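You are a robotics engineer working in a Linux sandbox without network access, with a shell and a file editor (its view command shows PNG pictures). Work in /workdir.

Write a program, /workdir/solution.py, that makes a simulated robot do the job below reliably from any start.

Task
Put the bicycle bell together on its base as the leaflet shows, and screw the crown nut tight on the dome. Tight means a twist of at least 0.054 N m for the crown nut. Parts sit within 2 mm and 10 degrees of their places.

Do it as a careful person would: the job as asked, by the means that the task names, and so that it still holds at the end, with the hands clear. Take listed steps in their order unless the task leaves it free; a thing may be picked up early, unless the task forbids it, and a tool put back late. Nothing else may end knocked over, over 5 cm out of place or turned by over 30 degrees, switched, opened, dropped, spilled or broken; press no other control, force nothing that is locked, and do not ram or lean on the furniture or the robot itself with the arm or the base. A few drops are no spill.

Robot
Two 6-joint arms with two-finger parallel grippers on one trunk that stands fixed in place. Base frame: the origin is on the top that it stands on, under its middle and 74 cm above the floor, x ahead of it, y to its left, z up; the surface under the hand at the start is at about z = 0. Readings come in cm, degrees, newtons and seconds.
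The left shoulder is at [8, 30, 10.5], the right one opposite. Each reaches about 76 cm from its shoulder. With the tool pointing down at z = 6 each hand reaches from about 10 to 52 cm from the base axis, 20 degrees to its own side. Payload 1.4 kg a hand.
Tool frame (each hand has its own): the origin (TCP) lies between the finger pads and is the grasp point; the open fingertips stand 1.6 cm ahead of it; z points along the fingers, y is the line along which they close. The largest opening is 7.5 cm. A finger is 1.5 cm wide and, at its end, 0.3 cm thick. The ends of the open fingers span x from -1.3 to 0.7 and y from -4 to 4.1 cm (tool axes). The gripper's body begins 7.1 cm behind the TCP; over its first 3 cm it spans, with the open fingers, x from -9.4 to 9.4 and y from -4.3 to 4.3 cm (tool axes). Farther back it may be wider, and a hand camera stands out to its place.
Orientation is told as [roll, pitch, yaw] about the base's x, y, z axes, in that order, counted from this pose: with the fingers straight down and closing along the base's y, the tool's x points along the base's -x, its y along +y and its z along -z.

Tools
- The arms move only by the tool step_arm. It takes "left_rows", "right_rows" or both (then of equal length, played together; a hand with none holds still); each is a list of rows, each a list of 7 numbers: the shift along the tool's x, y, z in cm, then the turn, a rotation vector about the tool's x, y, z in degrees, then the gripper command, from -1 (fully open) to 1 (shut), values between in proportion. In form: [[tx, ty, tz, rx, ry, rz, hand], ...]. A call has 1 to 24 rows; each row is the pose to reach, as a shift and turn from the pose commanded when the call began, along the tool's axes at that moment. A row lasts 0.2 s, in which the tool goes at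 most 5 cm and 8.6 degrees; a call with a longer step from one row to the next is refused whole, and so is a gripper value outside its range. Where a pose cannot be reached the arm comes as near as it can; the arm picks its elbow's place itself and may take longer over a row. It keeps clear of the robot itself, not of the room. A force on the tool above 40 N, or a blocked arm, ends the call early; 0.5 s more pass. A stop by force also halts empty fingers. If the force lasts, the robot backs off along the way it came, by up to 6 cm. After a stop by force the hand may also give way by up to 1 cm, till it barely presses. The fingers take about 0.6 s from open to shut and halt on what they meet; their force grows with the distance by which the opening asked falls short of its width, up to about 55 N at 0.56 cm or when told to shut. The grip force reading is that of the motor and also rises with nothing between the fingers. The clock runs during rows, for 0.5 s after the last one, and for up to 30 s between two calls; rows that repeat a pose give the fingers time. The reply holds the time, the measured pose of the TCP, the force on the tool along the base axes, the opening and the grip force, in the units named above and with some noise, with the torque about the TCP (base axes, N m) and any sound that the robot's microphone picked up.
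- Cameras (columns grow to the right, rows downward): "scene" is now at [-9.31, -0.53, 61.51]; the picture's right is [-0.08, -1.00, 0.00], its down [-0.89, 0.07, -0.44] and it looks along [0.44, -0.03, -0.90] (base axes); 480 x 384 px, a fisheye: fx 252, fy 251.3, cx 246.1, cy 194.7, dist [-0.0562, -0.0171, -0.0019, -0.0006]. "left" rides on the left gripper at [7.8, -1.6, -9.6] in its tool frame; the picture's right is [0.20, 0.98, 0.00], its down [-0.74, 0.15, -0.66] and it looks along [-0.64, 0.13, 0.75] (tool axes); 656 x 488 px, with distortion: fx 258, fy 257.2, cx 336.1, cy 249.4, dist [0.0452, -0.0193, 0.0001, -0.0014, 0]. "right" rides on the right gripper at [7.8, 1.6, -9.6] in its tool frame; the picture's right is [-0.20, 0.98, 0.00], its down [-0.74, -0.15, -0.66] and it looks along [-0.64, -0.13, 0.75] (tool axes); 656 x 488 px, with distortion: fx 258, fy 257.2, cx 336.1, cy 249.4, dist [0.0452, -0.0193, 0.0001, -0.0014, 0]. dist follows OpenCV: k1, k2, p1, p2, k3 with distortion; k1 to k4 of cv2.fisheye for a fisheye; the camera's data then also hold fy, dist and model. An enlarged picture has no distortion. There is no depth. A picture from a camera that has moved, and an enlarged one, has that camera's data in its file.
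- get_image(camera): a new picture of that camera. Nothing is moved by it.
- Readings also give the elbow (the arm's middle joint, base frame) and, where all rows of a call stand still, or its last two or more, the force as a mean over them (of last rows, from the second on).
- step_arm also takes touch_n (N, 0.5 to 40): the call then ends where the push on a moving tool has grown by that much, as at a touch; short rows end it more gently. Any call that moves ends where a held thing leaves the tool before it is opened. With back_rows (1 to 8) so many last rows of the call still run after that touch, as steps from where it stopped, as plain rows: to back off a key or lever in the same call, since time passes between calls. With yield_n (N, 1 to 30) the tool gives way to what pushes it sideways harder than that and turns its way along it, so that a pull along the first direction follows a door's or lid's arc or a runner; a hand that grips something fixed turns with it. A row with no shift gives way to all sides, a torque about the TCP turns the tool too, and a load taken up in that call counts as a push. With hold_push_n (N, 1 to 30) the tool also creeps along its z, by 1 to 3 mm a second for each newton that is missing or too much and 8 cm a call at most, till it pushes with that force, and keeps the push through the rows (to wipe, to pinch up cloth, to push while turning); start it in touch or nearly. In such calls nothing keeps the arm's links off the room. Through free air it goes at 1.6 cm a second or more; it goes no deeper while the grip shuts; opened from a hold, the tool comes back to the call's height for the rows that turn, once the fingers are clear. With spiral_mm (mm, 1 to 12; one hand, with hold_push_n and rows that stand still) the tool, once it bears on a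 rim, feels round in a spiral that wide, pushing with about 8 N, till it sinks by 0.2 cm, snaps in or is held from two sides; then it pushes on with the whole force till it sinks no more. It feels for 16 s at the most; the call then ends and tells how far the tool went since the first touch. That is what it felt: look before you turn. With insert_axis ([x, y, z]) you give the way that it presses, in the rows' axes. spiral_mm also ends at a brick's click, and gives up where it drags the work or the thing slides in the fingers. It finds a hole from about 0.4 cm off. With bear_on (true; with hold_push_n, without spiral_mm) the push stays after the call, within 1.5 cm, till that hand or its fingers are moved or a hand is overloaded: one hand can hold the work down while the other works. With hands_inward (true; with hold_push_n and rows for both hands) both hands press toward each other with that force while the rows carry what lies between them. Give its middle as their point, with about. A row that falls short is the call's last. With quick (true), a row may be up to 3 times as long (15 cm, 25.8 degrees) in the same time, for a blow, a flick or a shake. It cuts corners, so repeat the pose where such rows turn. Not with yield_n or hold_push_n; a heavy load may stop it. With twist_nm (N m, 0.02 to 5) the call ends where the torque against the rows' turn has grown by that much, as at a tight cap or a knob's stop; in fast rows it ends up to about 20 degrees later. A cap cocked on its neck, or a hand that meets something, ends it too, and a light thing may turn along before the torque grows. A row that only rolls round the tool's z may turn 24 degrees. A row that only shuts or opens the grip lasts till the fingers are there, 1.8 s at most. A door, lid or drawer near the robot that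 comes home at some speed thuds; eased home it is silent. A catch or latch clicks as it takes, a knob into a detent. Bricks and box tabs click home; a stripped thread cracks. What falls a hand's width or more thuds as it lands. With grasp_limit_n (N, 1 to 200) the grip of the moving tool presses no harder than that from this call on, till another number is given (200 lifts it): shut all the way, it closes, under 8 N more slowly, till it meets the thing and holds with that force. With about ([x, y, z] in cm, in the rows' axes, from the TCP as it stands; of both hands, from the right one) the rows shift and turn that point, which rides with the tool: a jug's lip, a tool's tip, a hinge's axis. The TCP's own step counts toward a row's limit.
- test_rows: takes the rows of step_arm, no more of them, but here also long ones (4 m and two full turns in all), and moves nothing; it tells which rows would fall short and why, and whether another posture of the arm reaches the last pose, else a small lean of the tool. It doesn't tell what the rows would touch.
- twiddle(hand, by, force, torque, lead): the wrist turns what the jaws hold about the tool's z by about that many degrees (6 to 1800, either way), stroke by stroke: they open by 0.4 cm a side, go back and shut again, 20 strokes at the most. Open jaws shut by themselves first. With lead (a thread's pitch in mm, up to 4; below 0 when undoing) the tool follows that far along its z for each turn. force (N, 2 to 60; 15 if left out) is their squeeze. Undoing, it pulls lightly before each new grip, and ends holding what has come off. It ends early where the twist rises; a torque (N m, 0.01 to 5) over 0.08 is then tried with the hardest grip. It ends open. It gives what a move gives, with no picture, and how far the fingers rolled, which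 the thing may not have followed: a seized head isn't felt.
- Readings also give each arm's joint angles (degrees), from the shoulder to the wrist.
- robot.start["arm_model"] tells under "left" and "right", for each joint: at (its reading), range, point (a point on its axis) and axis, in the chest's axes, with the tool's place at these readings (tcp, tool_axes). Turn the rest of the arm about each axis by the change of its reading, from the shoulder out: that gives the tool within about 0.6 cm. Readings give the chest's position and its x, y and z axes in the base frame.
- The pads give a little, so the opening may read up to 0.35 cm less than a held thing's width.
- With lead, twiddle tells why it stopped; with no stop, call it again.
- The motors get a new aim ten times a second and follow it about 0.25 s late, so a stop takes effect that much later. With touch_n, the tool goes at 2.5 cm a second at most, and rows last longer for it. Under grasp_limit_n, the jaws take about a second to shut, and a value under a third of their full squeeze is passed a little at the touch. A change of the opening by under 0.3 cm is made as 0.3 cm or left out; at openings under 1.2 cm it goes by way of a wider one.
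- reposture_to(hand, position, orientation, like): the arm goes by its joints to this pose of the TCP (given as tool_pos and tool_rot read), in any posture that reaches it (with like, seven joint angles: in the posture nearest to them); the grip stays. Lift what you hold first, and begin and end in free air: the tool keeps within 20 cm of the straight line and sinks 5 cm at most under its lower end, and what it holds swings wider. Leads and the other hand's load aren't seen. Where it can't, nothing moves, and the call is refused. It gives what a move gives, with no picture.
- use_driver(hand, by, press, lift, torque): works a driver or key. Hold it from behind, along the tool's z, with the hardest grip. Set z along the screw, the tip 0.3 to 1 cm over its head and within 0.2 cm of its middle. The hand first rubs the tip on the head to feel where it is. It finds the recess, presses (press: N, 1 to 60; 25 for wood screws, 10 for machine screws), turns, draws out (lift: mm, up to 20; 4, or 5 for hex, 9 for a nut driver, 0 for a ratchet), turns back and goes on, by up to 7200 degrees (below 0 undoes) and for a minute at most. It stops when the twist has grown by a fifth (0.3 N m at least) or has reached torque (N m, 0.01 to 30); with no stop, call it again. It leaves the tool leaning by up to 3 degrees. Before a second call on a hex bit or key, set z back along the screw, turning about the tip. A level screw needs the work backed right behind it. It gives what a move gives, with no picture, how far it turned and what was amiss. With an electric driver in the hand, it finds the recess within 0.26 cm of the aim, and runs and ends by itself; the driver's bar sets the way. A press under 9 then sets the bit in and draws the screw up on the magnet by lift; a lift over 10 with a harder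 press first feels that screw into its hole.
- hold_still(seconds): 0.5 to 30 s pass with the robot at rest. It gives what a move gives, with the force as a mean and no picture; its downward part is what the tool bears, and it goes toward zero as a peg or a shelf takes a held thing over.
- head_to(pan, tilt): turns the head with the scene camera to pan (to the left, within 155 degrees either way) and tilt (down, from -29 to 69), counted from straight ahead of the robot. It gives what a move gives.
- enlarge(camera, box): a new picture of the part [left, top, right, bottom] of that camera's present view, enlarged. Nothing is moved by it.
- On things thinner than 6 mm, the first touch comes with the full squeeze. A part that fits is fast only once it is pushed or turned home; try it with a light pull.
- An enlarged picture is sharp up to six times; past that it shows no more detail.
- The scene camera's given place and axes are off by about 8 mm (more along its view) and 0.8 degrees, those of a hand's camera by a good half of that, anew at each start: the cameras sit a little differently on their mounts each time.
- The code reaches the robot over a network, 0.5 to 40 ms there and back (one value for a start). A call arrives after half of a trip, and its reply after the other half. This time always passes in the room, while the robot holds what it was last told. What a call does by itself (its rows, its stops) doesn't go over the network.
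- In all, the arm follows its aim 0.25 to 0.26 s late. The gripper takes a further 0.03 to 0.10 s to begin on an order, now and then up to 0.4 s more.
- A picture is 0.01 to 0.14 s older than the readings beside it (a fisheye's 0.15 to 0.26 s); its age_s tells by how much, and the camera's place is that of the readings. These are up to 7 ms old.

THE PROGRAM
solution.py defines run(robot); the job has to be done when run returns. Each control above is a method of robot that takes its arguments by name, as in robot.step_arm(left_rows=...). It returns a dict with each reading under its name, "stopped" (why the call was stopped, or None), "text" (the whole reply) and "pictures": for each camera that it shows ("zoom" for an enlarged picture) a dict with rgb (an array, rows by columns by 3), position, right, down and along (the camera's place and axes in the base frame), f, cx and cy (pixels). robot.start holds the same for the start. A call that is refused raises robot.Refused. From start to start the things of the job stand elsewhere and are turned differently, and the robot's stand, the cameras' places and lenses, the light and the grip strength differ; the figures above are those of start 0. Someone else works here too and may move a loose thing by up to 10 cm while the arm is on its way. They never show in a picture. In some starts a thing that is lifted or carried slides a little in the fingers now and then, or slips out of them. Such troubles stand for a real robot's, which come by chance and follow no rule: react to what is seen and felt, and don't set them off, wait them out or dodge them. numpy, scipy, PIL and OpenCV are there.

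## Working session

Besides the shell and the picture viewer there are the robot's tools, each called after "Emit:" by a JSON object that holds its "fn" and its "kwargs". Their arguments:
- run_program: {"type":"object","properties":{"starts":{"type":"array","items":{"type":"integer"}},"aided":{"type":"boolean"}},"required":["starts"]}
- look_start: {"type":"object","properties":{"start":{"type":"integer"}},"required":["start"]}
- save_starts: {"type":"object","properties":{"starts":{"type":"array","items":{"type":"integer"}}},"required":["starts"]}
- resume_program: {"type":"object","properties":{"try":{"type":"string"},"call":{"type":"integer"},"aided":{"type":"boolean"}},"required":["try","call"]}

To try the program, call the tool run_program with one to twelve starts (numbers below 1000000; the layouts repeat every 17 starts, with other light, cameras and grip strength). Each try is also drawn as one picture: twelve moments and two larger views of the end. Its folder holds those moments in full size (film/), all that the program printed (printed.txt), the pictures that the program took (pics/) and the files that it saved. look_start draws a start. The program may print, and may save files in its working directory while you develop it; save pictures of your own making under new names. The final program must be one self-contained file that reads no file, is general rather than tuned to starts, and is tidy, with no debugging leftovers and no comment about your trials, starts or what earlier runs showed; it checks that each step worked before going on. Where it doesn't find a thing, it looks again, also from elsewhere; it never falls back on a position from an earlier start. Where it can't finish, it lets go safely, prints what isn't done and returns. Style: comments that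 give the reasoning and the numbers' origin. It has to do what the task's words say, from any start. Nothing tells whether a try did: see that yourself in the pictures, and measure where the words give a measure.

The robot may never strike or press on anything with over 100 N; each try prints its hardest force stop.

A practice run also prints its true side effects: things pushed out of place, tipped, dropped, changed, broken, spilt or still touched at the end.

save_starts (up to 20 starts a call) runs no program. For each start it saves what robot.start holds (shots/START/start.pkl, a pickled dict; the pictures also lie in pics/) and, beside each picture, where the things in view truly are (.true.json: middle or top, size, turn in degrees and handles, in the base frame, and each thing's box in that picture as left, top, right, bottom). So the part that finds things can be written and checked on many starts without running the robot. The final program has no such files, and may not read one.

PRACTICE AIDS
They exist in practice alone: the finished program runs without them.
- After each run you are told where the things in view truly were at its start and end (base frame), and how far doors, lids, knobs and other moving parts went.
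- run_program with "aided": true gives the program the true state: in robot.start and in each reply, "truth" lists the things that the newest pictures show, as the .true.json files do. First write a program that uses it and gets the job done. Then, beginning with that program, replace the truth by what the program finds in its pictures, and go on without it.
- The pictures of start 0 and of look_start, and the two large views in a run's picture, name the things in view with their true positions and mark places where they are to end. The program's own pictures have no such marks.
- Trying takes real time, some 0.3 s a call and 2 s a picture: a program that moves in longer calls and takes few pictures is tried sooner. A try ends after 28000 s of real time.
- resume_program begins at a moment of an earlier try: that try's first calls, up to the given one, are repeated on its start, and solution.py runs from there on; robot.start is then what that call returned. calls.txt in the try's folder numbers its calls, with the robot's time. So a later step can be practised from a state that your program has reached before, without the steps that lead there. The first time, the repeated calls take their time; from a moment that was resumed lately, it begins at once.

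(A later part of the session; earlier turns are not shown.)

Emit:
{"fn": "run_program", "kwargs": {"starts": [12], "aided": true}}

```text
start 12: the program ran to its end; ended at 922 s after 684 calls; force stops 0; side effects: none; picture: runs/013_start12/film.png
truly, at the start (base frame, cm): thumb lever middle [38.7, 11.5, 2.2], turned -90.0 degrees; lever spring middle [41.8, -13.4, 1.2], turned -153.0 degrees; rotor arm middle [25.0, 3.6, 1.9], turned -158.0 degrees; bell dome middle [31.6, -23.5, 1.1], turned 118.0 degrees; crown nut middle [42.9, -8.2, 1.4], turned -7.0 degrees; bell leaflet middle [57.0, -9.3, 13.3], turned -89.0 degrees; bell base middle [33.0, -2.0, 5.7], turned -90.0 degrees; bell board middle [33.0, -2.0, 1.0], turned -90.0 degrees
truly, at the end (base frame, cm): thumb lever middle [31.0, -1.9, 7.6], turned -91.0 degrees; bell dome middle [33.1, -1.9, 8.6], turned 136.0 degrees; crown nut middle [33.1, -1.9, 10.2], turned -176.0 degrees; bell base middle [33.1, -1.9, 5.6], turned -90.0 degrees; bell board middle [33.0, -2.0, 1.0], turned -90.0 degrees; bell leaflet middle [58.7, -9.1, 13.3], turned -88.0 degrees
thumb lever [ 0.02  0.   -0.01 -0.12  0.06 -0.2 ]
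lever spring [ 0.02  0.05  0.02 -0.04 -0.14  0.08]
double gear [-0.01 -0.02  0.01 -0.22  0.53 -0.67]
keeper link [ 0.01 -0.01  0.01 -0.37  0.13 -0.18]
rotor arm [ 0.01 -0.03  0.04 -0.42  0.02  0.16]
first striker ring [ 0.04 -0.01 -0.01 -1.24  1.76 -0.3 ]
second striker ring [-0.   -0.02  0.04 -0.1  -0.26  0.04]
bell dome [ 0.03 -0.03  0.21 -0.45 -0.64 -0.1 ]
crown nut [-0.01 -0.01  0.19  0.13  0.01  6.2 ]
```

View /workdir/runs/013_start12/film.png

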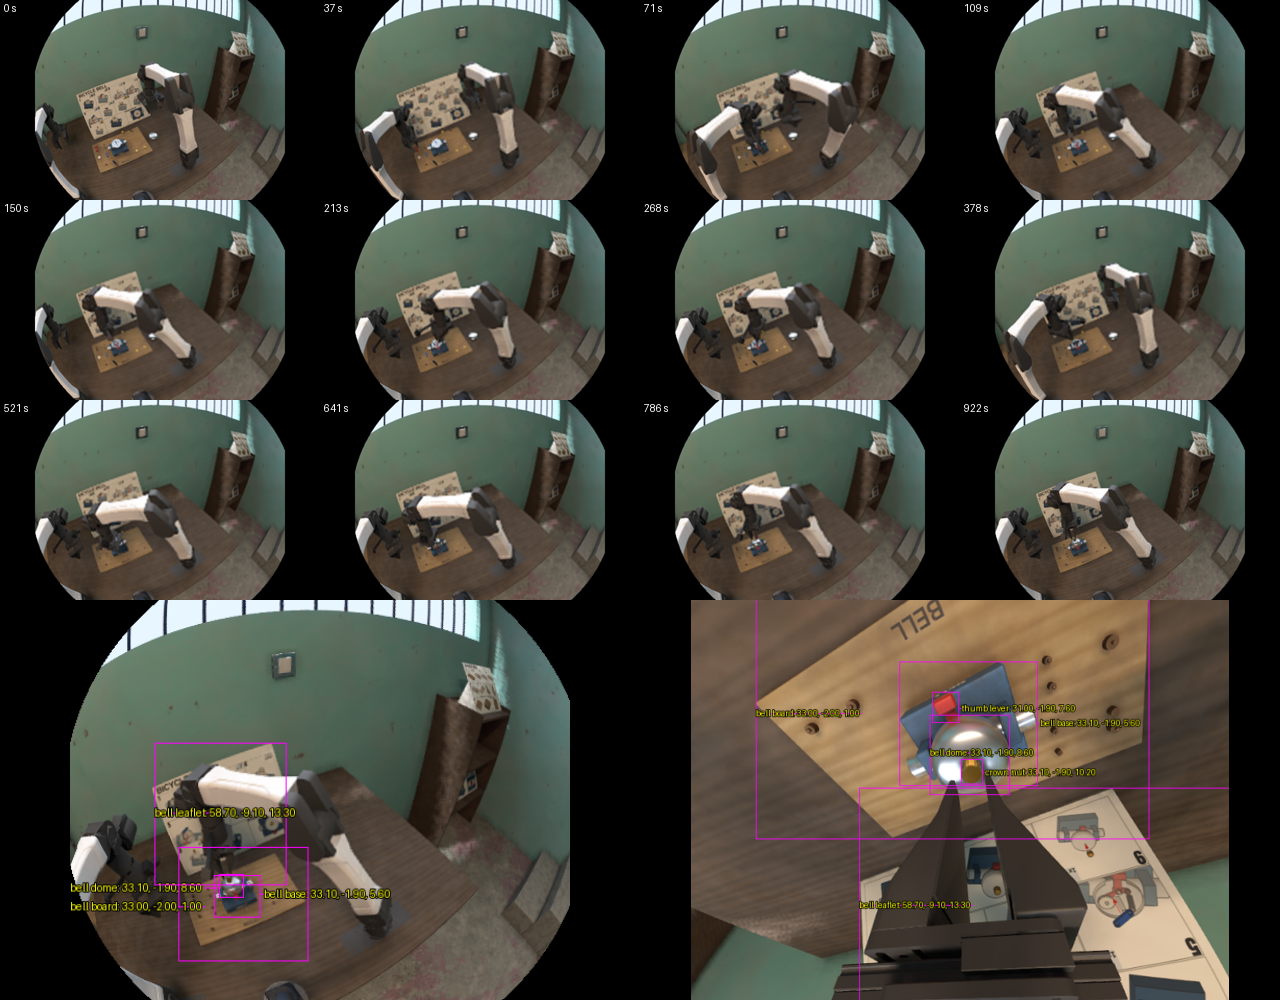

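```bash
cd /workdir; grep -v ' base ' runs/013_start12/log.txt | sed 's/  */ /g; s/\[ /[/g' | sed -n '/PLAN rotor/,$p' | cut -c1-420
```

```text
PLAN rotor arm right 2.55 [0. -5. 22.] [0. -5. 90.] [0.03 0. 0.85]
#122 part rotor arm sup 0.94 n 371 [-0.1 -0.07 0.06 -0.7 -0.4 -0.56]
#123 part rotor arm sup 0.88 n 369 [-0.11 0.05 0.02 0.09 0.01 0.15]
#124 part rotor arm sup 0.89 n 368 [-0.08 0.03 0.05 0.38 0.11 0.02]
grasped 1.06 1.11 [0.02 0.01 -0.03 0.32 0.07 -0.06]
#127 watch rotor arm sup 0.85 n 509 [-0.06 -0.05 0.02 0.52 0.19 0.17]
 at [-0.18 0.18 3.6 0.47 0.34 0.27] in hand [-0.02 0.01 0.05 0.33 0.25 0.02] lag [-0.23 -0.1 -0.12] [0.6 -0.1 0.8] 1.06
#130 watch rotor arm sup 0.84 n 520 [-0. -0.05 -0.03 0.13 0.03 0.04]
 at [0.03 -0.01 3.21 0.25 0.08 0.22] in hand [-0. 0. 0.01 0.03 0.04 0.01] lag [-0.08 -0.02 -0.19] [1.8 1.4 0.9] 1.06
#133 watch rotor arm sup 0.83 n 535 [0.01 0.02 -0. 0.09 -0.05 0.01]
 at [0.01 0.01 2.92 0.43 0.13 0.23] in hand [0. 0.01 0. 0.13 -0.03 0. ] lag [-0.06 -0.01 -0.17] [1.1 1.8 0.6] 1.06
#136 watch rotor arm sup 0.84 n 524 [-0.01 -0.01 0.01 0.17 -0. -0.03]
 at [-0.04 0.06 2.6 0.58 0.14 0.19] in hand [0. 0. -0. 0.17 0.01 -0.04] lag [-0.11 -0.03 -0.18] [2.1 0.5 -0.4] 1.06
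#139 watch rotor arm sup 0.84 n 533 [0.03 0.02 0.04 0.06 -0.05 0.15]
 at [0.02 0. 2.26 0.53 -0. 0.21] in hand [-0. 0. 0. 0.05 -0.01 0.07] lag [-0.08 -0.04 0.04] [0.3 1.6 -0.3] 1.06
#142 watch rotor arm sup 0.85 n 505 [0.05 -0. -0.03 -0.15 0.05 0.02]
 at [0.02 -0. 1.81 0.36 0.06 0.2 ] in hand [0. -0.01 -0.01 -0.2 0.02 -0.02] lag [-0.06 -0.05 -0.12] [-0.8 -1. 0.2] 1.06
#145 watch rotor arm sup 0.84 n 505 [-0.03 -0.04 -0. 0.11 -0.04 0.01]
 at [0.01 0. 1.42 0.55 0.12 0.2 ] in hand [-0. 0.01 0. 0.14 -0.02 -0. ] lag [-0.08 0. -0.1 ] [-0.7 -1.4 0.6] 1.06
#148 watch rotor arm sup 0.84 n 466 [0.04 -0.05 -0.03 -0.02 -0.03 0.1 ]
 at [-0.03 0.02 0.71 0.52 0.1 0.25] in hand [-0. -0. 0. -0.02 -0. 0.04] lag [-0.11 -0.05 -0.16] [0.9 1.2 -0.2] 1.06
#151 watch rotor arm sup 0.83 n 437 [0.04 -0.03 0.01 -0.08 0.06 -0.04]
 at [-0. -0. 0.24 0.33 0.07 0.17] in hand [0. -0.01 -0. -0.16 0.02 -0.05] lag [-0.11 -0.07 -0.14] [0.8 1.1 0.1] 1.06
#154 watch rotor arm sup 0.83 n 611 [0.01 -0.03 0.04 -0.42 0.02 0.16]
FINAL rotor arm [0.01 -0.03 0.04 -0.42 0.02 0.16]
PLAN first striker ring left 2.8 [0. 0. 45.] [0. 0. 60.] [0. 0. -0.04]
#155 part first striker ring sup 0.75 n 365 [-0.35 1.12 0.19 -0.25 0.11 2.09]
#156 part first striker ring sup 0.81 n 365 [-0.08 0.15 0.11 -0.01 0.4 -0.73]
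#157 part first striker ring sup 0.84 n 363 [0.02 0.04 -0.02 -0.05 0.07 -0.71]
grasped 1.22 1.3 [-0.03 -0.03 0.01 0.25 -0.23 0.1 ]
#160 watch first striker ring sup 0.45 n 414 [-0.11 -0.35 0.07 10.09 4.83 0.69]
#163 watch first striker ring sup 0.85 n 488 [0.13 0.02 -0.07 -0.18 -0.36 6.36]
 at [-0.14 -0.91 2.62 -0.24 -0.51 6.85] in hand [0.13 0.02 -0.07 -0.19 -0.33 6.34] lag [0.09 -0.02 0.11] [1. -0.3 -0.2] 1.22
#166 watch first striker ring sup 0.42 n 327 [-0.15 -0.04 0.12 4.23 2.16 0.16]
#169 watch first striker ring sup 0.86 n 363 [0. -0. -0. -0.09 0.16 -0.47]
 at [-0.24 -0.43 0.79 0.08 0.1 -0.24] in hand [0. -0. -0.01 -0.09 0.18 -0.48] lag [0. 0.03 0.02] [1.4 -0.8 -0.1] 1.22
#172 watch first striker ring sup 0.84 n 391 [-0.01 -0.19 0.04 0.48 0.04 -0.31]
 at [-0.03 -0.15 0.73 0.48 0.18 -0.64] in hand [0. 0. -0. 0.47 0.06 -0.51] lag [0.05 0.03 0.02] [-0.5 1. -0.5] 1.22
#175 watch first striker ring sup 0.83 n 375 [-0.13 -0.25 0.05 -0.43 0.12 -0.12]
 at [-0.12 -0.29 0.7 -0.25 0.08 -0.05] in hand [0. -0. -0.01 -0.42 0.1 -0.29] lag [-0.02 -0.02 -0.02] [-0.5 0.9 0.1] 1.22
#178 watch first striker ring sup 0.87 n 405 [-0.11 -0.12 0.04 -0.15 -0.34 -0.15]
 at [-0.07 -0.07 0.68 -0.29 -0.27 -0.2 ] in hand [-0. 0. 0.01 -0.16 -0.32 -0.16] lag [-0.02 -0. 0.09] [0.2 0.1 1. ] 1.22
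#181 watch first striker ring sup 0.88 n 405 [-0.08 -0.1 -0.02 0.29 0.09 -0.77]
 at [0.01 -0.01 0.63 0.2 -0.21 -0.82] in hand [-0. -0. -0. 0.24 0.13 -0.81] lag [0.06 0.07 0.01] [-0.1 -0.2 1. ] 1.22
#184 watch first striker ring sup 0.87 n 397 [0.03 -0.06 0.01 -0.32 0.22 0.06]
 at [0.01 0.02 0.29 -0.02 0. -0.79] in hand [-0.01 -0. 0.01 -0.27 0.25 0.02] lag [0.02 0.04 -0. ] [-0.8 -0.1 0.2] 1.22
#187 watch first striker ring sup 0.87 n 383 [-0. -0.04 0.05 0.3 -0.03 -0.44]
 at [0. -0.05 0.25 0.18 -0.02 -1.24] in hand [-0. 0. 0.01 0.35 -0.04 -0.46] lag [0.04 0.02 0.05] [0. 0.2 0.3] 1.22
#190 watch first striker ring sup 0.82 n 455 [0.04 -0.01 -0.01 -1.24 1.76 -0.3 ]
FINAL first striker ring [0.04 -0.01 -0.01 -1.24 1.76 -0.3 ]
PLAN second striker ring right 2.96 [0. 0. 0.] [0. 0. -60.] [0. 0. -0.04]
#191 part second striker ring sup 0.83 n 366 [-0.16 -0.25 0.14 -0.61 -0.37 -9.64]
#192 part second striker ring sup 0.81 n 364 [-0.04 -0.09 0.01 0.1 0.11 -0.25]
#193 part second striker ring sup 0.82 n 363 [-0.01 -0.03 0.03 0.02 0.07 -0.41]
grasped 1.2 1.3 [0.02 0.01 0.02 -0.07 -0.09 -0.14]
#196 watch second striker ring sup 0.86 n 475 [0.02 0.06 0.01 0.25 -0.19 -2.41]
 at [0.09 0.05 2.23 0.4 -0.2 -2.38] in hand [-0.01 -0.01 -0.03 0.14 -0.1 -2.32] lag [0.04 -0.06 -0.18] [-1.2 -0.5 -1.3] 1.2
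#199 watch second striker ring sup 0.86 n 404 [0. 0.08 0. -0.01 -0.24 0.8 ]
 at [-0.02 0.07 0.74 0.09 -0.11 0.87] in hand [0. 0. -0. -0.06 -0.19 0.87] lag [0.06 -0.03 -0.1 ] [0.3 0.5 0.4] 1.2
#202 watch second striker ring sup 0.87 n 408 [-0.01 0.01 -0. -0.08 0.11 0.54]
 at [-0.01 -0.01 0.65 -0.1 0.02 0.53] in hand [0. 0. -0. -0.12 0.12 0.49] lag [-0.01 -0.07 -0.1 ] [0.5 0.9 0.3] 1.2
#205 watch second striker ring sup 0.84 n 399 [0.04 0.05 0. 0.63 -0.06 0.04]
 at [-0.02 0.03 0.44 0.53 -0.04 0.57] in hand [-0. 0. 0. 0.62 -0.05 0.06] lag [-0.04 -0.03 0.03] [-0.7 -0.6 0.5] 1.2
#208 watch second striker ring sup 0.84 n 391 [-0.04 0. 0.01 -0.15 0.15 0.03]
 at [-0.02 -0.02 0.26 0.27 0.11 0.6 ] in hand [-0.01 -0. 0.01 -0.14 0.16 0.04] lag [-0.03 -0.05 -0.02] [-0.7 -0.1 0.8] 1.2
#211 watch second striker ring sup 0.86 n 382 [-0.02 -0.02 -0.01 -0.03 0.12 0.39]
 at [-0.02 -0.03 0.15 0.13 0.23 0.9 ] in hand [0. 0. -0. -0.02 0.13 0.35] lag [-0.03 -0.06 -0.01] [-0.6 -0.1 0.2] 1.2
#214 watch second striker ring sup 0.83 n 478 [-0. -0.02 0.04 -0.1 -0.26 0.04]
FINAL second striker ring [-0. -0.02 0.04 -0.1 -0.26 0.04]
PLAN bell dome right 2.96 [0. 0. 118.] [0. 0. 150.] [0. 0. 0.17]
#215 part bell dome sup 0.97 n 375 [-0.19 0.35 0.22 -0.01 0.45 7.66]
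#216 part bell dome sup 0.95 n 375 [0.07 0.1 0.03 0.08 -0.19 0.86]
#217 part bell dome sup 0.95 n 375 [0.03 0.03 0.04 -0.07 -0.04 0.58]
grasped 5.69 5.8 [0.03 0. 0.01 -0.11 -0.09 0.55]
#220 watch bell dome sup 0.80 n 615 [-0.15 0.02 -0.12 1.4 1.34 0.71]
 at [-0.06 0.03 3.27 1.46 1.07 0.7 ] in hand [0. 0.01 -0.04 0.98 0.89 0.63] lag [-0.08 0.04 -0.02] [0.1 -0.3 -0.2] 5.69
#223 watch bell dome sup 0.79 n 610 [-0.13 -0.07 -0.07 0.46 0.4 0.52]
 at [-0.04 -0.02 0.84 0.23 0.11 0.41] in hand [-0. 0. -0. 0.12 0.11 0.43] lag [-0.54 -0.21 -0.17] [0.5 0.9 0. ] 5.69
#226 watch bell dome sup 0.79 n 612 [-0.02 0. -0.02 -0.01 0.05 0.22]
 at [-0.05 -0.03 0.99 -0.02 0.23 0.2 ] in hand [-0. 0. 0. -0.05 0.03 0.23] lag [-0.41 -0.1 -0.23] [-0.5 0.1 -0.1] 5.69
#229 watch bell dome sup 0.81 n 615 [-0.06 -0.02 -0.01 0.17 0.11 0.53]
 at [-0.05 -0.03 0.95 -0.19 0.32 0.71] in hand [-0. -0. 0.01 0.1 0.03 0.53] lag [-0.36 -0.07 -0.24] [0.6 0.8 0.4] 5.69
#232 watch bell dome sup 0.80 n 613 [-0.15 -0.08 0.08 -0.27 0.41 0.25]
 at [-0.15 -0.13 1.13 -0.4 0.62 0.24] in hand [-0.01 0. 0.01 -0.18 0.07 0.26] lag [0.09 0.05 0.25] [0.3 1.2 8. ] 5.69
#235 watch bell dome sup 0.77 n 611 [-0.09 -0.03 -0.08 0.22 -0.02 0.52]
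 at [0.04 0.02 0.7 0.43 -0.34 0.38] in hand [0.01 -0. -0.02 0.12 -0.13 0.6 ] lag [0.17 0.06 -0.13] [1.7 1.8 0. ] 5.69
#238 watch bell dome sup 0.79 n 602 [-0.04 -0. 0.01 0.06 -0.01 -0.04]
 at [0.04 0.02 0.58 0.38 -0.38 0.34] in hand [-0. 0. 0.01 -0.01 -0.05 -0.02] lag [0.1 0.09 -0.12] [1.2 1.1 0.2] 5.69
#241 watch bell dome sup 0.75 n 606 [-0.02 -0.04 -0. -0.18 -0.1 -0.06]
 at [0.05 0. 0.25 0.17 -0.53 0.19] in hand [0.02 -0.02 0.01 -0.14 -0.16 -0.13] lag [0.06 0.08 0.02] [1.9 1.2 2.8] 5.69
#244 watch bell dome sup 0.74 n 603 [0.04 0. 0.03 0.05 0.13 -0.15]
 at [0.04 0.01 0.24 0.22 -0.4 0.04] in hand [-0.01 0.01 0. 0.04 0.13 -0.15] lag [0.07 0.07 0.14] [0.4 0.3 1.5] 5.69
#247 watch bell dome sup 0.74 n 603 [0.07 -0.06 0.04 -0.13 -0.24 -0.18]
 at [0.02 -0.02 0.22 -0.03 -0.58 -0.15] in hand [0.02 -0.01 0. -0.13 -0.31 -0.25] lag [0.12 0.01 0.22] [-0.5 -0.9 2.8] 5.69
#250 watch bell dome sup 0.74 n 601 [-0.04 -0.02 0.04 0.01 0.19 -0.19]
 at [0.02 -0.03 0.22 -0.33 -0.41 -0.27] in hand [-0.01 0.01 0.01 0. 0.17 -0.18] lag [0.1 0.05 0.31] [-0.6 1.1 6.5] 5.69
#253 watch bell dome sup 0.78 n 709 [0.03 -0.03 0.21 -0.45 -0.64 -0.1 ]
FINAL bell dome [0.03 -0.03 0.21 -0.45 -0.64 -0.1 ]
PLAN crown nut right 2.79 [0. 0. 53.] [0. 0. 150.] [0. 0. 0.17]
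#254 part crown nut sup 0.76 n 375 [0.13 0.03 -0.15 -0.02 1.45 7.33]
#255 part crown nut sup 0.76 n 375 [0.12 0.2 -0.01 -0.38 -1.43 -0.73]
#256 part crown nut sup 0.78 n 375 [0.06 0.1 -0.06 -0.16 -0.28 -0.42]
grasped 1.3 1.42 [0.13 0.09 -0.08 -0.08 -0.1 -0.25]
#259 watch crown nut sup 0.76 n 268 [-0.41 0.04 0.22 2.84 1.3 3.12]
 at [-0.38 0.16 1.47 2.97 1.17 2.8 ] in hand [-0.24 -0.03 0.27 2.65 1.04 3.28] lag [-0.09 -0.08 -0.01] [0.6 1. 0.8] 1.3
#262 watch crown nut sup 0.73 n 267 [-0.05 -0.03 -0.1 1.3 2.21 -0.16]
 at [-0.04 0.05 0.68 1.57 2.11 -0.02] in hand [-0.02 -0. -0.05 1.08 1.95 -0.29] lag [-0.23 -0.25 -0.24] [0.8 2. -1. ] 1.32
#265 watch crown nut sup 0.76 n 272 [-0.01 -0. -0.03 -0.04 1.87 -0.19]
 at [-0.03 0.02 0.84 0.13 2. -0.21] in hand [0.04 -0. -0. -0.08 1.77 -0.04] lag [-0.1 -0.08 -0.09] [1.2 0.3 0.7] 1.32
#268 watch crown nut sup 0.74 n 271 [0.02 0. -0.01 0.5 0.41 -0.4 ]
 at [-0.03 0.02 0.9 0.6 0.24 -0.26] in hand [-0.02 0.01 0.01 0.48 0.25 -0.38] lag [-0.03 -0.14 -0.08] [0.5 1. 0.6] 1.32
#271 watch crown nut sup 0.73 n 267 [-0.08 0. 0.04 -0.33 0.13 -0.13]
 at [-0.01 0.06 0.69 0.25 0.34 -0.38] in hand [0. -0.02 -0. -0.36 0.05 -0.1 ] lag [-0.1 -0.15 0.06] [1.4 1.4 4.9] 1.32
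#274 watch crown nut sup 0.76 n 266 [-0.02 -0. 0.05 -0.5 0.36 0.63]
 at [-0.02 0.05 0.69 -0.35 0.78 0.25] in hand [-0. 0. 0.01 -0.45 0.38 0.66] lag [-0.12 -0.2 0.2 ] [0.4 0.4 6.1] 1.32
#277 watch crown nut sup 0.77 n 254 [0.01 -0.03 0.11 -0.85 1.44 -0.09]
 at [-0.02 0.03 0.69 -1.2 2.3 0.07] in hand [-0. -0.01 0.07 -0.81 1.35 -0.1 ] lag [-0.11 -0.27 0.28] [-1.4 -1.6 6.4] 1.32
#280 watch crown nut sup 0.76 n 250 [-0. -0. 0.09 0.08 -0.38 -0.46]
 at [-0.03 0.03 0.69 -1.02 2.18 -0.46] in hand [0.01 0.01 0.1 0.09 -0.44 -0.51] lag [-0.1 -0.31 0.35] [1.1 -1.3 8.4] 1.32
#283 watch crown nut sup 0.78 n 246 [-0.07 0.05 -0.04 0.33 0.63 -0.84]
 at [-0.05 0.01 0.82 0.52 0.48 -0.92] in hand [-0.11 0.01 -0. 0.22 0.54 -0.78] lag [0. -0.09 -0.15] [-1.7 -1.3 -0.4] 1.32
#286 watch crown nut sup 0.77 n 268 [0.19 -0.09 -0.22 -1.5 -0.75 0.18]
 at [0.21 -0.1 0.71 -1.3 -0.91 0.13] in hand [0.19 -0.09 -0.21 -1.53 -0.88 0.15] lag [-0.02 -0.19 -0.05] [0.3 -0.9 -0.3] 1.32
#289 watch crown nut sup 0.80 n 261 [-0.07 0.05 -0.02 -0.32 -0.04 0.05]
 at [-0.07 0.01 0.87 -0.28 -0.09 -0.11] in hand [0. -0. -0.01 -0.31 -0.07 0.25] lag [-0.07 -0.06 -0.05] [-0.5 -1.8 -1.3] 1.32
#292 watch crown nut sup 0.83 n 281 [0.06 0.01 -0.04 0.3 -0.1 -0.02]
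 at [0.01 -0.07 0.85 0.02 -0.22 -0.1 ] in hand [0.03 -0. -0.02 0.23 -0.11 -0.04] lag [-0.05 -0.04 -0.12] [0.5 -0.6 0.4] 1.3
#295 watch crown nut sup 0.81 n 272 [0.05 0. -0. -0.36 0.11 0.14]
 at [0.02 0.03 0.83 -0.16 -0.14 -0. ] in hand [-0.01 0. 0.01 -0.35 0.13 0.09] lag [-0.07 -0.05 -0.16] [-0.6 -1.1 -1. ] 1.3
#298 watch crown nut sup 0.79 n 261 [-0.08 0. 0.02 0.13 0.06 -0.09]
 at [0.01 0.05 0.67 -0.14 -0.09 -0.09] in hand [-0.02 -0. 0.02 0.09 0.02 -0.1 ] lag [-0.17 -0.06 -0.02] [0.9 0.8 2.2] 1.3
#301 watch crown nut sup 0.80 n 232 [-0.1 0.03 0.14 0.26 -0.04 1.39]
 at [-0.08 0.09 0.77 0.21 -0.14 1.31] in hand [-0.1 0.04 0.12 0.3 -0.05 1.39] lag [-0.21 -0.1 0.1 ] [0. 1.5 6.3] 1.3
#304 watch crown nut sup 0.79 n 244 [0.05 0.05 0.16 0.94 1.34 -0.57]
 at [-0.04 0.04 0.68 1.23 1.28 0.87] in hand [0. 0.04 0.11 0.94 1.29 -0.59] lag [-0.12 -0.15 0.12] [-1.3 -1.8 3.4] 1.32
#307 watch crown nut sup 0.78 n 263 [0.26 -0.08 -0.19 -1.19 -1.62 -0.13]
 at [0.2 -0.04 0.45 -0.05 -0.25 0.83] in hand [0.25 -0.09 -0.2 -1.19 -1.63 -0.09] lag [-0.1 -0.2 0.27] [-1.2 0.1 5.7] 1.32
time_s: 724.5
left_tool_pos: [32.17, 19.91, 15.03]
left_tool_rot: [1.2, -13.0, -91.9]
left_ft_force: [0.4, -0.6, 0.2]
left_mean force: [-0.1, -0.1, 0.12]
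left_ft_torque: [0.03, -0.03, -0.02]
left_gripper_width: 7.47
left_grasp_force: 0.0
left_joint angles: [22.3, 0.1, 0.0, 97.5, 76.6, 78.2, -68.8]
left_elbow: [7.9, 29.2, 36.9]
right_tool_pos: [33.1, -1.99, 11.81]
right_tool_rot: [1.3, 6.1, -31.4]
right_ft_force: [1.3, 1.0, 0.6]
right_mean force: [1.04, 0.66, 0.33]
right_ft_torque: [0.02, 0.01, 0.0]
right_gripper_width: 2.23
right_grasp_force: 0.1
right_joint angles: [37.3, 30.5, 0.0, 68.6, 81.9, 83.8, 68.7]
right_elbow: [18.32, -20.69, 33.18]
chest position: [-0.0, -0.01, 10.5]
chest axes: [[1.0, 0.0, 0.0], [0.0, 1.0, 0.0], [0.0, 0.0, 1.0]]
head pan, tilt: [-32.4, 40.4]
fingers rolled: 720.0
strokes: 5
#310 watch crown nut sup 0.81 n 422 [-0.02 -0. 0.53 0.29 0.29 5.51]
NUT [-0.02 -0. 0.53 0.29 0.29 5.51]
time_s: 786.5
left_tool_pos: [32.17, 19.9, 15.03]
left_tool_rot: [1.2, -13.1, -91.9]
left_ft_force: [-0.8, -0.2, 1.2]
left_mean force: [0.09, -0.02, 0.28]
left_ft_torque: [0.02, 0.0, 0.02]
left_gripper_width: 7.47
left_grasp_force: 0.1
left_joint angles: [22.3, 0.1, 0.0, 97.5, 76.5, 78.2, -68.8]
left_elbow: [7.9, 29.2, 36.9]
right_tool_pos: [33.08, -1.96, 12.22]
right_tool_rot: [1.9, 6.1, -30.5]
right_ft_force: [-0.8, -0.9, -0.3]
right_mean force: [-0.54, -0.64, 0.07]
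right_ft_torque: [0.02, 0.01, -0.02]
right_gripper_width: 2.23
right_grasp_force: 0.0
right_joint angles: [37.3, 30.3, 0.0, 68.1, 82.2, 83.6, 67.9]
right_elbow: [18.2, -20.69, 33.32]
chest position: [-0.0, -0.01, 10.5]
chest axes: [[1.0, 0.0, 0.0], [0.0, 1.0, 0.0], [0.0, 0.0, 1.0]]
head pan, tilt: [-32.4, 40.4]
fingers rolled: 720.0
strokes: 6
#313 watch crown nut sup 0.80 n 445 [-0.02 0. 0.39 0.27 0.37 5.01]
NUT [-0.02 0. 0.39 0.27 0.37 5.01]
time_s: 864.0
left_tool_pos: [32.17, 19.89, 15.03]
left_tool_rot: [1.3, -13.1, -91.9]
left_ft_force: [-0.3, 0.2, -0.4]
left_mean force: [0.23, -0.12, -0.05]
left_ft_torque: [0.01, 0.01, 0.01]
left_gripper_width: 7.47
left_grasp_force: 0.0
left_joint angles: [22.3, 0.1, 0.0, 97.5, 76.5, 78.2, -68.8]
left_elbow: [7.9, 29.2, 36.9]
right_tool_pos: [32.97, -1.97, 12.1]
right_tool_rot: [5.6, -2.3, 61.5]
right_ft_force: [1.5, 0.7, -0.3]
right_mean force: [1.08, 1.15, 0.72]
right_ft_torque: [-0.01, -0.02, 0.01]
right_gripper_width: 2.26
right_grasp_force: 0.1
right_joint angles: [45.3, 37.6, 0.0, 55.2, 86.6, 83.9, -16.2]
right_elbow: [18.7, -17.11, 31.4]
chest position: [-0.0, -0.01, 10.5]
chest axes: [[1.0, 0.0, 0.0], [0.0, 1.0, 0.0], [0.0, 0.0, 1.0]]
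head pan, tilt: [-32.4, 40.4]
fingers rolled: 617.0
strokes: 7
#316 watch crown nut sup 0.80 n 452 [-0.01 0.01 0.26 0.3 0.06 -7.88]
NUT [-0.01 0.01 0.26 0.3 0.06 -7.88]
time_s: 917.0
left_tool_pos: [32.18, 19.89, 15.03]
left_tool_rot: [1.3, -13.1, -91.9]
left_ft_force: [0.2, 0.7, -0.3]
left_mean force: [-0.19, 0.15, -0.06]
left_ft_torque: [0.02, 0.01, -0.01]
left_gripper_width: 7.47
left_grasp_force: 0.0
left_joint angles: [22.3, 0.1, 0.0, 97.5, 76.5, 78.2, -68.8]
left_elbow: [7.9, 29.2, 36.9]
right_tool_pos: [33.1, -1.89, 12.27]
right_tool_rot: [3.6, 4.0, -14.8]
right_ft_force: [-1.0, -0.6, -0.3]
right_mean force: [-1.19, -0.82, -0.49]
right_ft_torque: [-0.01, 0.0, -0.02]
right_gripper_width: 4.19
right_grasp_force: 0.1
right_joint angles: [38.5, 32.3, 0.0, 64.3, 82.9, 84.6, 53.5]
right_elbow: [18.61, -19.99, 32.81]
chest position: [-0.0, -0.01, 10.5]
chest axes: [[1.0, 0.0, 0.0], [0.0, 1.0, 0.0], [0.0, 0.0, 1.0]]
head pan, tilt: [-32.4, 40.4]
fingers rolled: 332.0
strokes: 6
stopped: the twist at the wrist rose to the torque asked for
#319 watch crown nut sup 0.76 n 410 [-0.01 0. 0.18 0.5 -0.67 -4.85]
NUT [-0.01 0. 0.18 0.5 -0.67 -4.85]
#322 watch crown nut sup 0.77 n 476 [-0.01 -0.01 0.19 0.13 0.01 6.2 ]
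FINAL crown nut [-0.01 -0.01 0.19 0.13 0.01 6.2 ]
```

```bash
cd /workdir && grep -n -i twiddle runs/013_start12/calls.txt | cut -c1-200; tail -8 runs/013_start12/calls.txt | cut -c1-200; cp solution.py dev/sol013.py
cat > solution.py <<'EOF'
def run(robot):
    def nut():
        r=robot.get_image(camera='right'); t=[x for x in r['truth'] if x['name'] in('crown nut','bell base','bell dome')]
        return [(x['name'][-4:],x['yaw']) for x in t]
    print(nut())
    r=robot.step_arm(right_rows=[[0,0,0,0,0,0,1]]*3,grasp_limit_n=50)
    print(r['right_gripper_width'],r['right_ft_torque'],nut())
    for k in range(26):
        r=robot.step_arm(right_rows=[[0,0,0,0,0,a,1] for a in (1,2,3,4,4,4,4)])
        print(k,r['right_tool_rot'][2],r['right_ft_torque'][2],[l for l in r['text'].split('\n') if 'sound' in l or 'stop' in l or 'crack' in l],nut())
EOF
```

```text
669:669 724.5 s twiddle
672:672 786.5 s twiddle
675:675 864.0 s twiddle
678:678 917.0 s twiddle
677 864.2 s enlarge
678 917.0 s twiddle
679 917.0 s enlarge
680 917.2 s enlarge
681 920.1 s step_arm
682 921.4 s step_arm
683 921.5 s enlarge
684 921.6 s enlarge
```

Emit:
{"fn": "resume_program", "kwargs": {"try": "013_start12", "call": 678, "aided": true}}

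```text
start 12: the program ran to its end; ended at 963 s after 55 calls; force stops 0; side effects: bel nut is still touched; picture: runs/014_start12/film.png
truly, at the start (base frame, cm): thumb lever middle [38.7, 11.5, 2.2], turned -90.0 degrees; lever spring middle [41.8, -13.4, 1.2], turned -153.0 degrees; rotor arm middle [25.0, 3.6, 1.9], turned -158.0 degrees; bell dome middle [31.6, -23.5, 1.1], turned 118.0 degrees; crown nut middle [42.9, -8.2, 1.4], turned -7.0 degrees; bell leaflet middle [57.0, -9.3, 13.3], turned -89.0 degrees; bell base middle [33.0, -2.0, 5.7], turned -90.0 degrees; bell board middle [33.0, -2.0, 1.0], turned -90.0 degrees
truly, at the end (base frame, cm): thumb lever middle [32.0, -2.6, 7.8], turned -96.0 degrees; bell dome middle [34.1, -2.8, 8.8], turned 130.0 degrees; crown nut middle [34.1, -2.8, 10.4], turned 179.0 degrees; bell base middle [34.0, -2.7, 5.8], turned -95.0 degrees; bell board middle [33.4, -2.7, 1.0], turned -90.0 degrees; bell leaflet middle [58.7, -9.1, 13.3], turned -88.0 degrees
[('dome', 136.0), (' nut', -176.0), ('base', -90.0)]
1.23 [0.02, 0.0, 0.01] [('dome', 136.0), (' nut', -176.0), ('base', -90.0)]
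0 -18.0 0.05 [] [('dome', 136.0), (' nut', -176.0), ('base', -90.0)]
1 -22.1 0.05 [] [('dome', 136.0), (' nut', -176.0), ('base', -90.0)]
2 -26.0 0.04 [] [('dome', 136.0), (' nut', -176.0), ('base', -90.0)]
3 -29.6 0.09 [] [('dome', 136.0), (' nut', -176.0), ('base', -90.0)]
4 -33.3 0.19 [] [('dome', 135.0), (' nut', -176.0), ('base', -90.0)]
5 -37.0 0.22 [] [('dome', 135.0), (' nut', -176.0), ('base', -90.0)]
6 -41.6 0.14 [] [('dome', 135.0), (' nut', -176.0), ('base', -90.0)]
7 -45.8 0.07 [] [('dome', 135.0), (' nut', -176.0), ('base', -90.0)]
8 -49.7 0.12 [] [('dome', 135.0), (' nut', -176.0), ('base', -91.0)]
9 -53.8 0.08 [] [('dome', 135.0), (' nut', -176.0), ('base', -91.0)]
10 -57.1 0.17 [] [('dome', 135.0), (' nut', -176.0), ('base', -91.0)]
11 -61.1 0.22 [] [('dome', 135.0), (' nut', -176.0), ('base', -91.0)]
12 -65.5 0.17 [] [('dome', 135.0), (' nut', -176.0), ('base', -91.0)]
13 -69.9 0.06 [] [('dome', 135.0), (' nut', -176.0), ('base', -91.0)]
14 -73.7 0.09 [] [('dome', 135.0), (' nut', -176.0), ('base', -91.0)]
15 -77.8 0.12 [] [('dome', 135.0), (' nut', -176.0), ('base', -91.0)]
16 -78.9 0.13 [] [('dome', 135.0), (' nut', -176.0), ('base', -91.0)]
17 -79.7 0.1 [] [('dome', 135.0), (' nut', -176.0), ('base', -91.0)]
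18 -80.1 0.06 [] [('dome', 135.0), (' nut', -177.0), ('base', -91.0)]
19 -80.7 0.07 [] [('dome', 135.0), (' nut', -177.0), ('base', -91.0)]
20 -81.5 0.03 [] [('dome', 134.0), (' nut', -178.0), ('base', -92.0)]
21 -82.5 0.03 [] [('dome', 133.0), (' nut', -178.0), ('base', -93.0)]
22 -83.1 0.04 [] [('dome', 132.0), (' nut', -179.0), ('base', -94.0)]
23 -83.9 0.06 [] [('dome', 131.0), (' nut', -180.0), ('base', -94.0)]
24 -84.5 0.07 [] [('dome', 131.0), (' nut', 180.0), ('base', -95.0)]
25 -85.1 0.05 [] [('dome', 130.0), (' nut', 179.0), ('base', -95.0)]
```

```bash
cd /workdir && cat > solution.py <<'EOF'
def run(robot):
    def nut():
        r=robot.get_image(camera='right'); t=[x for x in r['truth'] if x['name'] in('crown nut',)]
        return [(x['yaw']) for x in t]
    r=robot.step_arm(right_rows=[[0,0,0,0,0,0,1]]*3,grasp_limit_n=45)
    print(r['right_gripper_width'],r['right_ft_torque'],nut())
    for k in range(26):
        r=robot.step_arm(right_rows=[[0,0,0,0,0,-a,1] for a in (.5,1,1,1,1,1)])
        print(r['right_tool_rot'][2],r['right_ft_torque'][2],nut(),end=' | ')
EOF
```

```text
(no output)
```

Emit:
{"fn": "resume_program", "kwargs": {"try": "013_start12", "call": 678, "aided": true}}

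```text
start 12: the program ran to its end; ended at 966 s after 54 calls; force stops 0; side effects: bel nut is still touched; picture: runs/015_start12/film.png
truly, at the start (base frame, cm): thumb lever middle [38.7, 11.5, 2.2], turned -90.0 degrees; lever spring middle [41.8, -13.4, 1.2], turned -153.0 degrees; rotor arm middle [25.0, 3.6, 1.9], turned -158.0 degrees; bell dome middle [31.6, -23.5, 1.1], turned 118.0 degrees; crown nut middle [42.9, -8.2, 1.4], turned -7.0 degrees; bell leaflet middle [57.0, -9.3, 13.3], turned -89.0 degrees; bell base middle [33.0, -2.0, 5.7], turned -90.0 degrees; bell board middle [33.0, -2.0, 1.0], turned -90.0 degrees
truly, at the end (base frame, cm): thumb lever middle [31.0, -2.0, 7.6], turned -91.0 degrees; bell dome middle [33.1, -1.9, 8.6], turned 138.0 degrees; crown nut middle [33.1, -1.9, 10.2], turned -162.0 degrees; bell base middle [33.1, -1.9, 5.7], turned -90.0 degrees; bell board middle [33.0, -2.0, 1.0], turned -90.0 degrees; bell leaflet middle [58.7, -9.1, 13.3], turned -88.0 degrees
1.24 [-0.03, 0.01, -0.01] [-176.0]
-14.1 -0.02 [-176.0] | -13.1 0.01 [-176.0] | -12.4 -0.01 [-176.0] | -11.1 0.02 [-176.0] | -10.2 -0.01 [-176.0] | -9.2 0.0 [-176.0] | -8.3 -0.07 [-176.0] | -7.2 -0.01 [-176.0] | -6.2 -0.04 [-176.0] | -5.4 -0.07 [-175.0] | -4.5 -0.09 [-175.0] | -3.4 -0.04 [-174.0] | -2.1 -0.04 [-173.0] | -1.3 -0.06 [-173.0] | -0.4 0.02 [-172.0] | 0.8 0.0 [-170.0] | 1.2 -0.08 [-170.0] | 2.7 -0.05 [-169.0] | 3.7 -0.01 [-168.0] | 4.8 0.01 [-166.0] | 5.7 -0.02 [-165.0] | 6.3 -0.06 [-165.0] | 7.2 -0.08 [-165.0] | 8.6 -0.01 [-164.0] | 9.8 -0.03 [-163.0] | 10.9 -0.01 [-162.0] |
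```

```bash
cd /workdir && cat > solution.py <<'EOF'
def run(robot):
    def nut():
        r=robot.get_image(camera='right'); t=[x for x in r['truth'] if x['name'] in('crown nut','bell base','bell dome')]
        return [(x['name'][-4:],x['yaw']) for x in t]
    def tw(**k):
        r=robot.twiddle(hand='right',lead=.7 if k['by']>0 else -.7,**k); t=r['text']; print(k,t[t.index('fingers rolled'):].replace('\n','; '),nut(),r['right_tool_pos'])
    tw(by=-120,force=30)
    for f,t in ((15,.02),(15,.04),(15,.055),(15,.07),(15,.07),(25,.08),(25,.08),(25,.1),(25,.13),(25,.18)):
        tw(by=180,force=f,torque=t)
EOF
```

```text
(no output)
```

Emit:
{"fn": "resume_program", "kwargs": {"try": "013_start12", "call": 678, "aided": true}}

```text
start 12: the program ran to its end; ended at 956 s after 22 calls; force stops 0; side effects: bel nut is still touched; picture: runs/016_start12/film.png
truly, at the start (base frame, cm): thumb lever middle [38.7, 11.5, 2.2], turned -90.0 degrees; lever spring middle [41.8, -13.4, 1.2], turned -153.0 degrees; rotor arm middle [25.0, 3.6, 1.9], turned -158.0 degrees; bell dome middle [31.6, -23.5, 1.1], turned 118.0 degrees; crown nut middle [42.9, -8.2, 1.4], turned -7.0 degrees; bell leaflet middle [57.0, -9.3, 13.3], turned -89.0 degrees; bell base middle [33.0, -2.0, 5.7], turned -90.0 degrees; bell board middle [33.0, -2.0, 1.0], turned -90.0 degrees
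truly, at the end (base frame, cm): thumb lever middle [31.0, -1.9, 7.6], turned -91.0 degrees; bell dome middle [33.1, -1.9, 8.6], turned 136.0 degrees; crown nut middle [33.1, -1.9, 10.2], turned -176.0 degrees; bell base middle [33.1, -1.9, 5.6], turned -90.0 degrees; bell board middle [33.0, -2.0, 1.0], turned -90.0 degrees; bell leaflet middle [58.7, -9.1, 13.3], turned -88.0 degrees
{'by': -120, 'force': 30} fingers rolled: -79.0; strokes: 2; stopped: the grip shut on nothing [('dome', 136.0), (' nut', -176.0), ('base', -90.0)] [33.26, -2.7, 12.37]
{'by': 180, 'force': 15, 'torque': 0.02} fingers rolled: 0.0; strokes: 0; stopped: the jaws are shut, and hold nothing [('dome', 136.0), (' nut', -176.0), ('base', -90.0)] [33.26, -2.7, 12.37]
{'by': 180, 'force': 15, 'torque': 0.04} fingers rolled: 0.0; strokes: 0; stopped: the jaws are shut, and hold nothing [('dome', 136.0), (' nut', -176.0), ('base', -90.0)] [33.26, -2.7, 12.37]
{'by': 180, 'force': 15, 'torque': 0.055} fingers rolled: 0.0; strokes: 0; stopped: the jaws are shut, and hold nothing [('dome', 136.0), (' nut', -176.0), ('base', -90.0)] [33.26, -2.7, 12.37]
{'by': 180, 'force': 15, 'torque': 0.07} fingers rolled: 0.0; strokes: 0; stopped: the jaws are shut, and hold nothing [('dome', 136.0), (' nut', -176.0), ('base', -90.0)] [33.26, -2.7, 12.37]
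{'by': 180, 'force': 15, 'torque': 0.07} fingers rolled: 0.0; strokes: 0; stopped: the jaws are shut, and hold nothing [('dome', 136.0), (' nut', -176.0), ('base', -90.0)] [33.26, -2.7, 12.37]
{'by': 180, 'force': 25, 'torque': 0.08} fingers rolled: 0.0; strokes: 0; stopped: the jaws are shut, and hold nothing [('dome', 136.0), (' nut', -176.0), ('base', -90.0)] [33.26, -2.7, 12.37]
{'by': 180, 'force': 25, 'torque': 0.08} fingers rolled: 0.0; strokes: 0; stopped: the jaws are shut, and hold nothing [('dome', 136.0), (' nut', -176.0), ('base', -90.0)] [33.26, -2.7, 12.37]
{'by': 180, 'force': 25, 'torque': 0.1} fingers rolled: 0.0; strokes: 0; stopped: the jaws are shut, and hold nothing [('dome', 136.0), (' nut', -176.0), ('base', -90.0)] [33.26, -2.7, 12.37]
{'by': 180, 'force': 25, 'torque': 0.13} fingers rolled: 0.0; strokes: 0; stopped: the jaws are shut, and hold nothing [('dome', 136.0), (' nut', -176.0), ('base', -90.0)] [33.26, -2.7, 12.37]
{'by': 180, 'force': 25, 'torque': 0.18} fingers rolled: 0.0; strokes: 0; stopped: the jaws are shut, and hold nothing [('dome', 136.0), (' nut', -176.0), ('base', -90.0)] [33.26, -2.7, 12.37]
```

```bash
cd /workdir && cat > solution.py <<'EOF'
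def run(robot):
    def nut():
        r=robot.get_image(camera='right'); t=[x for x in r['truth'] if x['name'] in('crown nut','bell base','bell dome')]
        return [x['yaw'] for x in t]
    last=[robot.start]
    def tw(**k):
        dz=last[0]['right_tool_pos'][2]-11.55
        r=robot.step_arm(right_rows=[[0,0,dz,0,0,0,.35]]*3); a=r['right_tool_pos']
        r=robot.twiddle(hand='right',lead=.7 if k['by']>0 else -.7,**k); t=r['text']; last[0]=r
        print(list(k.values()),t[t.index('fingers rolled')+15:].replace('\n','; ').replace('the twist at the wrist rose to the ',''),nut(),a,r['right_tool_pos'],r['right_gripper_width'])
    tw(by=-60,force=30)
    for f,t in ((15,.02),(15,.04),(15,.055),(15,.07),(15,.07),(25,.08),(25,.08),(25,.1),(25,.13),(25,.18)):
        tw(by=180,force=f,torque=t)
EOF
```

```text
(no output)
```

Emit:
{"fn": "resume_program", "kwargs": {"try": "013_start12", "call": 678, "aided": true}}

```text
start 12: the program ran to its end; ended at 1125 s after 33 calls; force stops 0; side effects: none; picture: runs/017_start12/film.png
truly, at the start (base frame, cm): thumb lever middle [38.7, 11.5, 2.2], turned -90.0 degrees; lever spring middle [41.8, -13.4, 1.2], turned -153.0 degrees; rotor arm middle [25.0, 3.6, 1.9], turned -158.0 degrees; bell dome middle [31.6, -23.5, 1.1], turned 118.0 degrees; crown nut middle [42.9, -8.2, 1.4], turned -7.0 degrees; bell leaflet middle [57.0, -9.3, 13.3], turned -89.0 degrees; bell base middle [33.0, -2.0, 5.7], turned -90.0 degrees; bell board middle [33.0, -2.0, 1.0], turned -90.0 degrees
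truly, at the end (base frame, cm): thumb lever middle [31.0, -1.9, 7.6], turned -91.0 degrees; bell dome middle [33.1, -1.9, 8.6], turned 137.0 degrees; crown nut middle [33.1, -1.9, 10.2], turned -169.0 degrees; bell base middle [33.1, -1.9, 5.6], turned -91.0 degrees; bell board middle [33.0, -2.0, 1.0], turned -90.0 degrees; bell leaflet middle [58.7, -9.1, 13.3], turned -88.0 degrees
[-60, 30]  -60.0; strokes: 1 [139.0, -119.0, -90.0] [33.06, -2.11, 11.44] [33.07, -1.9, 11.48] 2.21
[180, 15, 0.02]  11.0; strokes: 2; stopped: torque asked for [139.0, -132.0, -90.0] [33.05, -1.88, 11.49] [33.1, -1.91, 11.61] 2.23
[180, 15, 0.04]  27.0; strokes: 2; stopped: torque asked for [138.0, -159.0, -90.0] [33.09, -1.9, 11.61] [33.2, -1.91, 11.5] 2.23
[180, 15, 0.055]  28.0; strokes: 2; stopped: torque asked for [137.0, -168.0, -90.0] [33.26, -1.92, 11.6] [33.26, -2.03, 11.58] 2.23
[180, 15, 0.07]  43.0; strokes: 3; stopped: torque asked for [138.0, -169.0, -90.0] [33.26, -2.03, 11.63] [33.04, -2.11, 11.62] 6.38
[180, 15, 0.07]  179.0; strokes: 5; stopped: torque asked for [137.0, -169.0, -90.0] [33.03, -2.06, 11.49] [33.0, -1.99, 11.57] 2.23
[180, 25, 0.08]  21.0; strokes: 2; stopped: torque asked for [137.0, -169.0, -90.0] [33.05, -2.03, 11.58] [33.06, -1.91, 11.63] 2.21
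[180, 25, 0.08]  1.0; strokes: 2; stopped: torque asked for [137.0, -169.0, -90.0] [33.01, -1.97, 11.51] [32.99, -1.95, 11.53] 2.21
[180, 25, 0.1]  16.0; strokes: 2; stopped: torque asked for [137.0, -169.0, -90.0] [33.05, -1.98, 11.52] [32.99, -1.97, 11.51] 2.22
[180, 25, 0.13]  180.0; strokes: 3 [137.0, -169.0, -90.0] [33.05, -2.0, 11.53] [33.07, -1.88, 11.61] 2.22
[180, 25, 0.18]  180.0; strokes: 3 [137.0, -169.0, -91.0] [33.0, -1.91, 11.48] [33.05, -1.77, 11.46] 2.22
```

```bash
cd /workdir && cat > solution.py <<'EOF'
import numpy as np
def run(robot):
    def nut():
        r=robot.get_image(camera='right'); t=[x for x in r['truth'] if x['name'] in('crown nut','bell base','bell dome')]
        return [int(x['yaw']) for x in t]
    def turn(a,g=1):
        n=int(abs(a)/5)+1; return robot.step_arm(right_rows=[[0,0,0,0,0,a*k/n,g] for k in range(1,n+1)])
    robot.step_arm(right_rows=[[0,0,.72,0,0,0,.35]]*3)
    r=robot.step_arm(right_rows=[[0,0,0,0,0,0,1]]*3,grasp_limit_n=50); print(r['right_gripper_width'],r['right_grasp_force'])
    def probe(a):
        r=turn(a); rs=[r]+[robot.step_arm(right_rows=[[0,0,0,0,0,0,1]]) for _ in range(4)]
        print(r['right_tool_rot'][2],round(np.mean([x['right_ft_torque'][2] for x in rs]),3),nut(),[l for l in r['text'].split('\n') if 'sound' in l or 'crack' in l] or '',end=' | ')
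    for k in range(8): probe(-12)
    print()
    for k in range(17): probe(8)
EOF
```

```text
(no output)
```

Emit:
{"fn": "resume_program", "kwargs": {"try": "013_start12", "call": 678, "aided": true}}

```text
start 12: the program ran to its end; ended at 1021 s after 152 calls; force stops 0; side effects: bel dome is still touched; bel nut is still touched; picture: runs/018_start12/film.png
truly, at the start (base frame, cm): thumb lever middle [38.7, 11.5, 2.2], turned -90.0 degrees; lever spring middle [41.8, -13.4, 1.2], turned -153.0 degrees; rotor arm middle [25.0, 3.6, 1.9], turned -158.0 degrees; bell dome middle [31.6, -23.5, 1.1], turned 118.0 degrees; crown nut middle [42.9, -8.2, 1.4], turned -7.0 degrees; bell leaflet middle [57.0, -9.3, 13.3], turned -89.0 degrees; bell base middle [33.0, -2.0, 5.7], turned -90.0 degrees; bell board middle [33.0, -2.0, 1.0], turned -90.0 degrees
truly, at the end (base frame, cm): thumb lever middle [31.0, -2.0, 7.6], turned -92.0 degrees; bell dome middle [33.2, -2.0, 8.6], turned 145.0 degrees; crown nut middle [33.2, -2.0, 10.2], turned -164.0 degrees; bell base middle [33.2, -2.0, 5.7], turned -91.0 degrees; bell board middle [33.0, -2.0, 1.0], turned -90.0 degrees; bell leaflet middle [58.7, -9.1, 13.3], turned -88.0 degrees
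1.29 54.2
-3.8 -0.09 [146, -165, -90]  | 8.4 -0.03 [151, -154, -90]  | 20.4 -0.024 [151, -142, -90]  | 32.6 -0.022 [151, -130, -90]  | 44.4 -0.008 [151, -118, -90]  | 56.7 -0.02 [151, -106, -90]  | 68.4 -0.012 [151, -94, -90]  | 80.4 -0.014 [151, -82, -90]  | 
73.2 0.026 [151, -89, -90]  | 65.5 0.032 [151, -97, -90]  | 57.3 0.028 [151, -106, -90]  | 49.4 0.028 [151, -114, -90]  | 41.4 0.024 [151, -122, -90]  | 33.4 0.018 [151, -130, -90]  | 25.5 0.008 [150, -138, -90]  | 17.4 0.02 [149, -147, -90]  | 9.5 0.022 [149, -155, -90]  | 1.1 0.022 [148, -163, -90]  | -5.6 0.146 [148, -164, -90]  | -13.7 0.108 [148, -164, -91]  | -21.0 0.19 [147, -164, -91]  | -29.3 0.17 [147, -164, -91]  | -37.8 0.088 [146, -164, -91]  | -45.5 0.146 [146, -164, -91]  | -53.6 0.156 [145, -164, -91]  |
```

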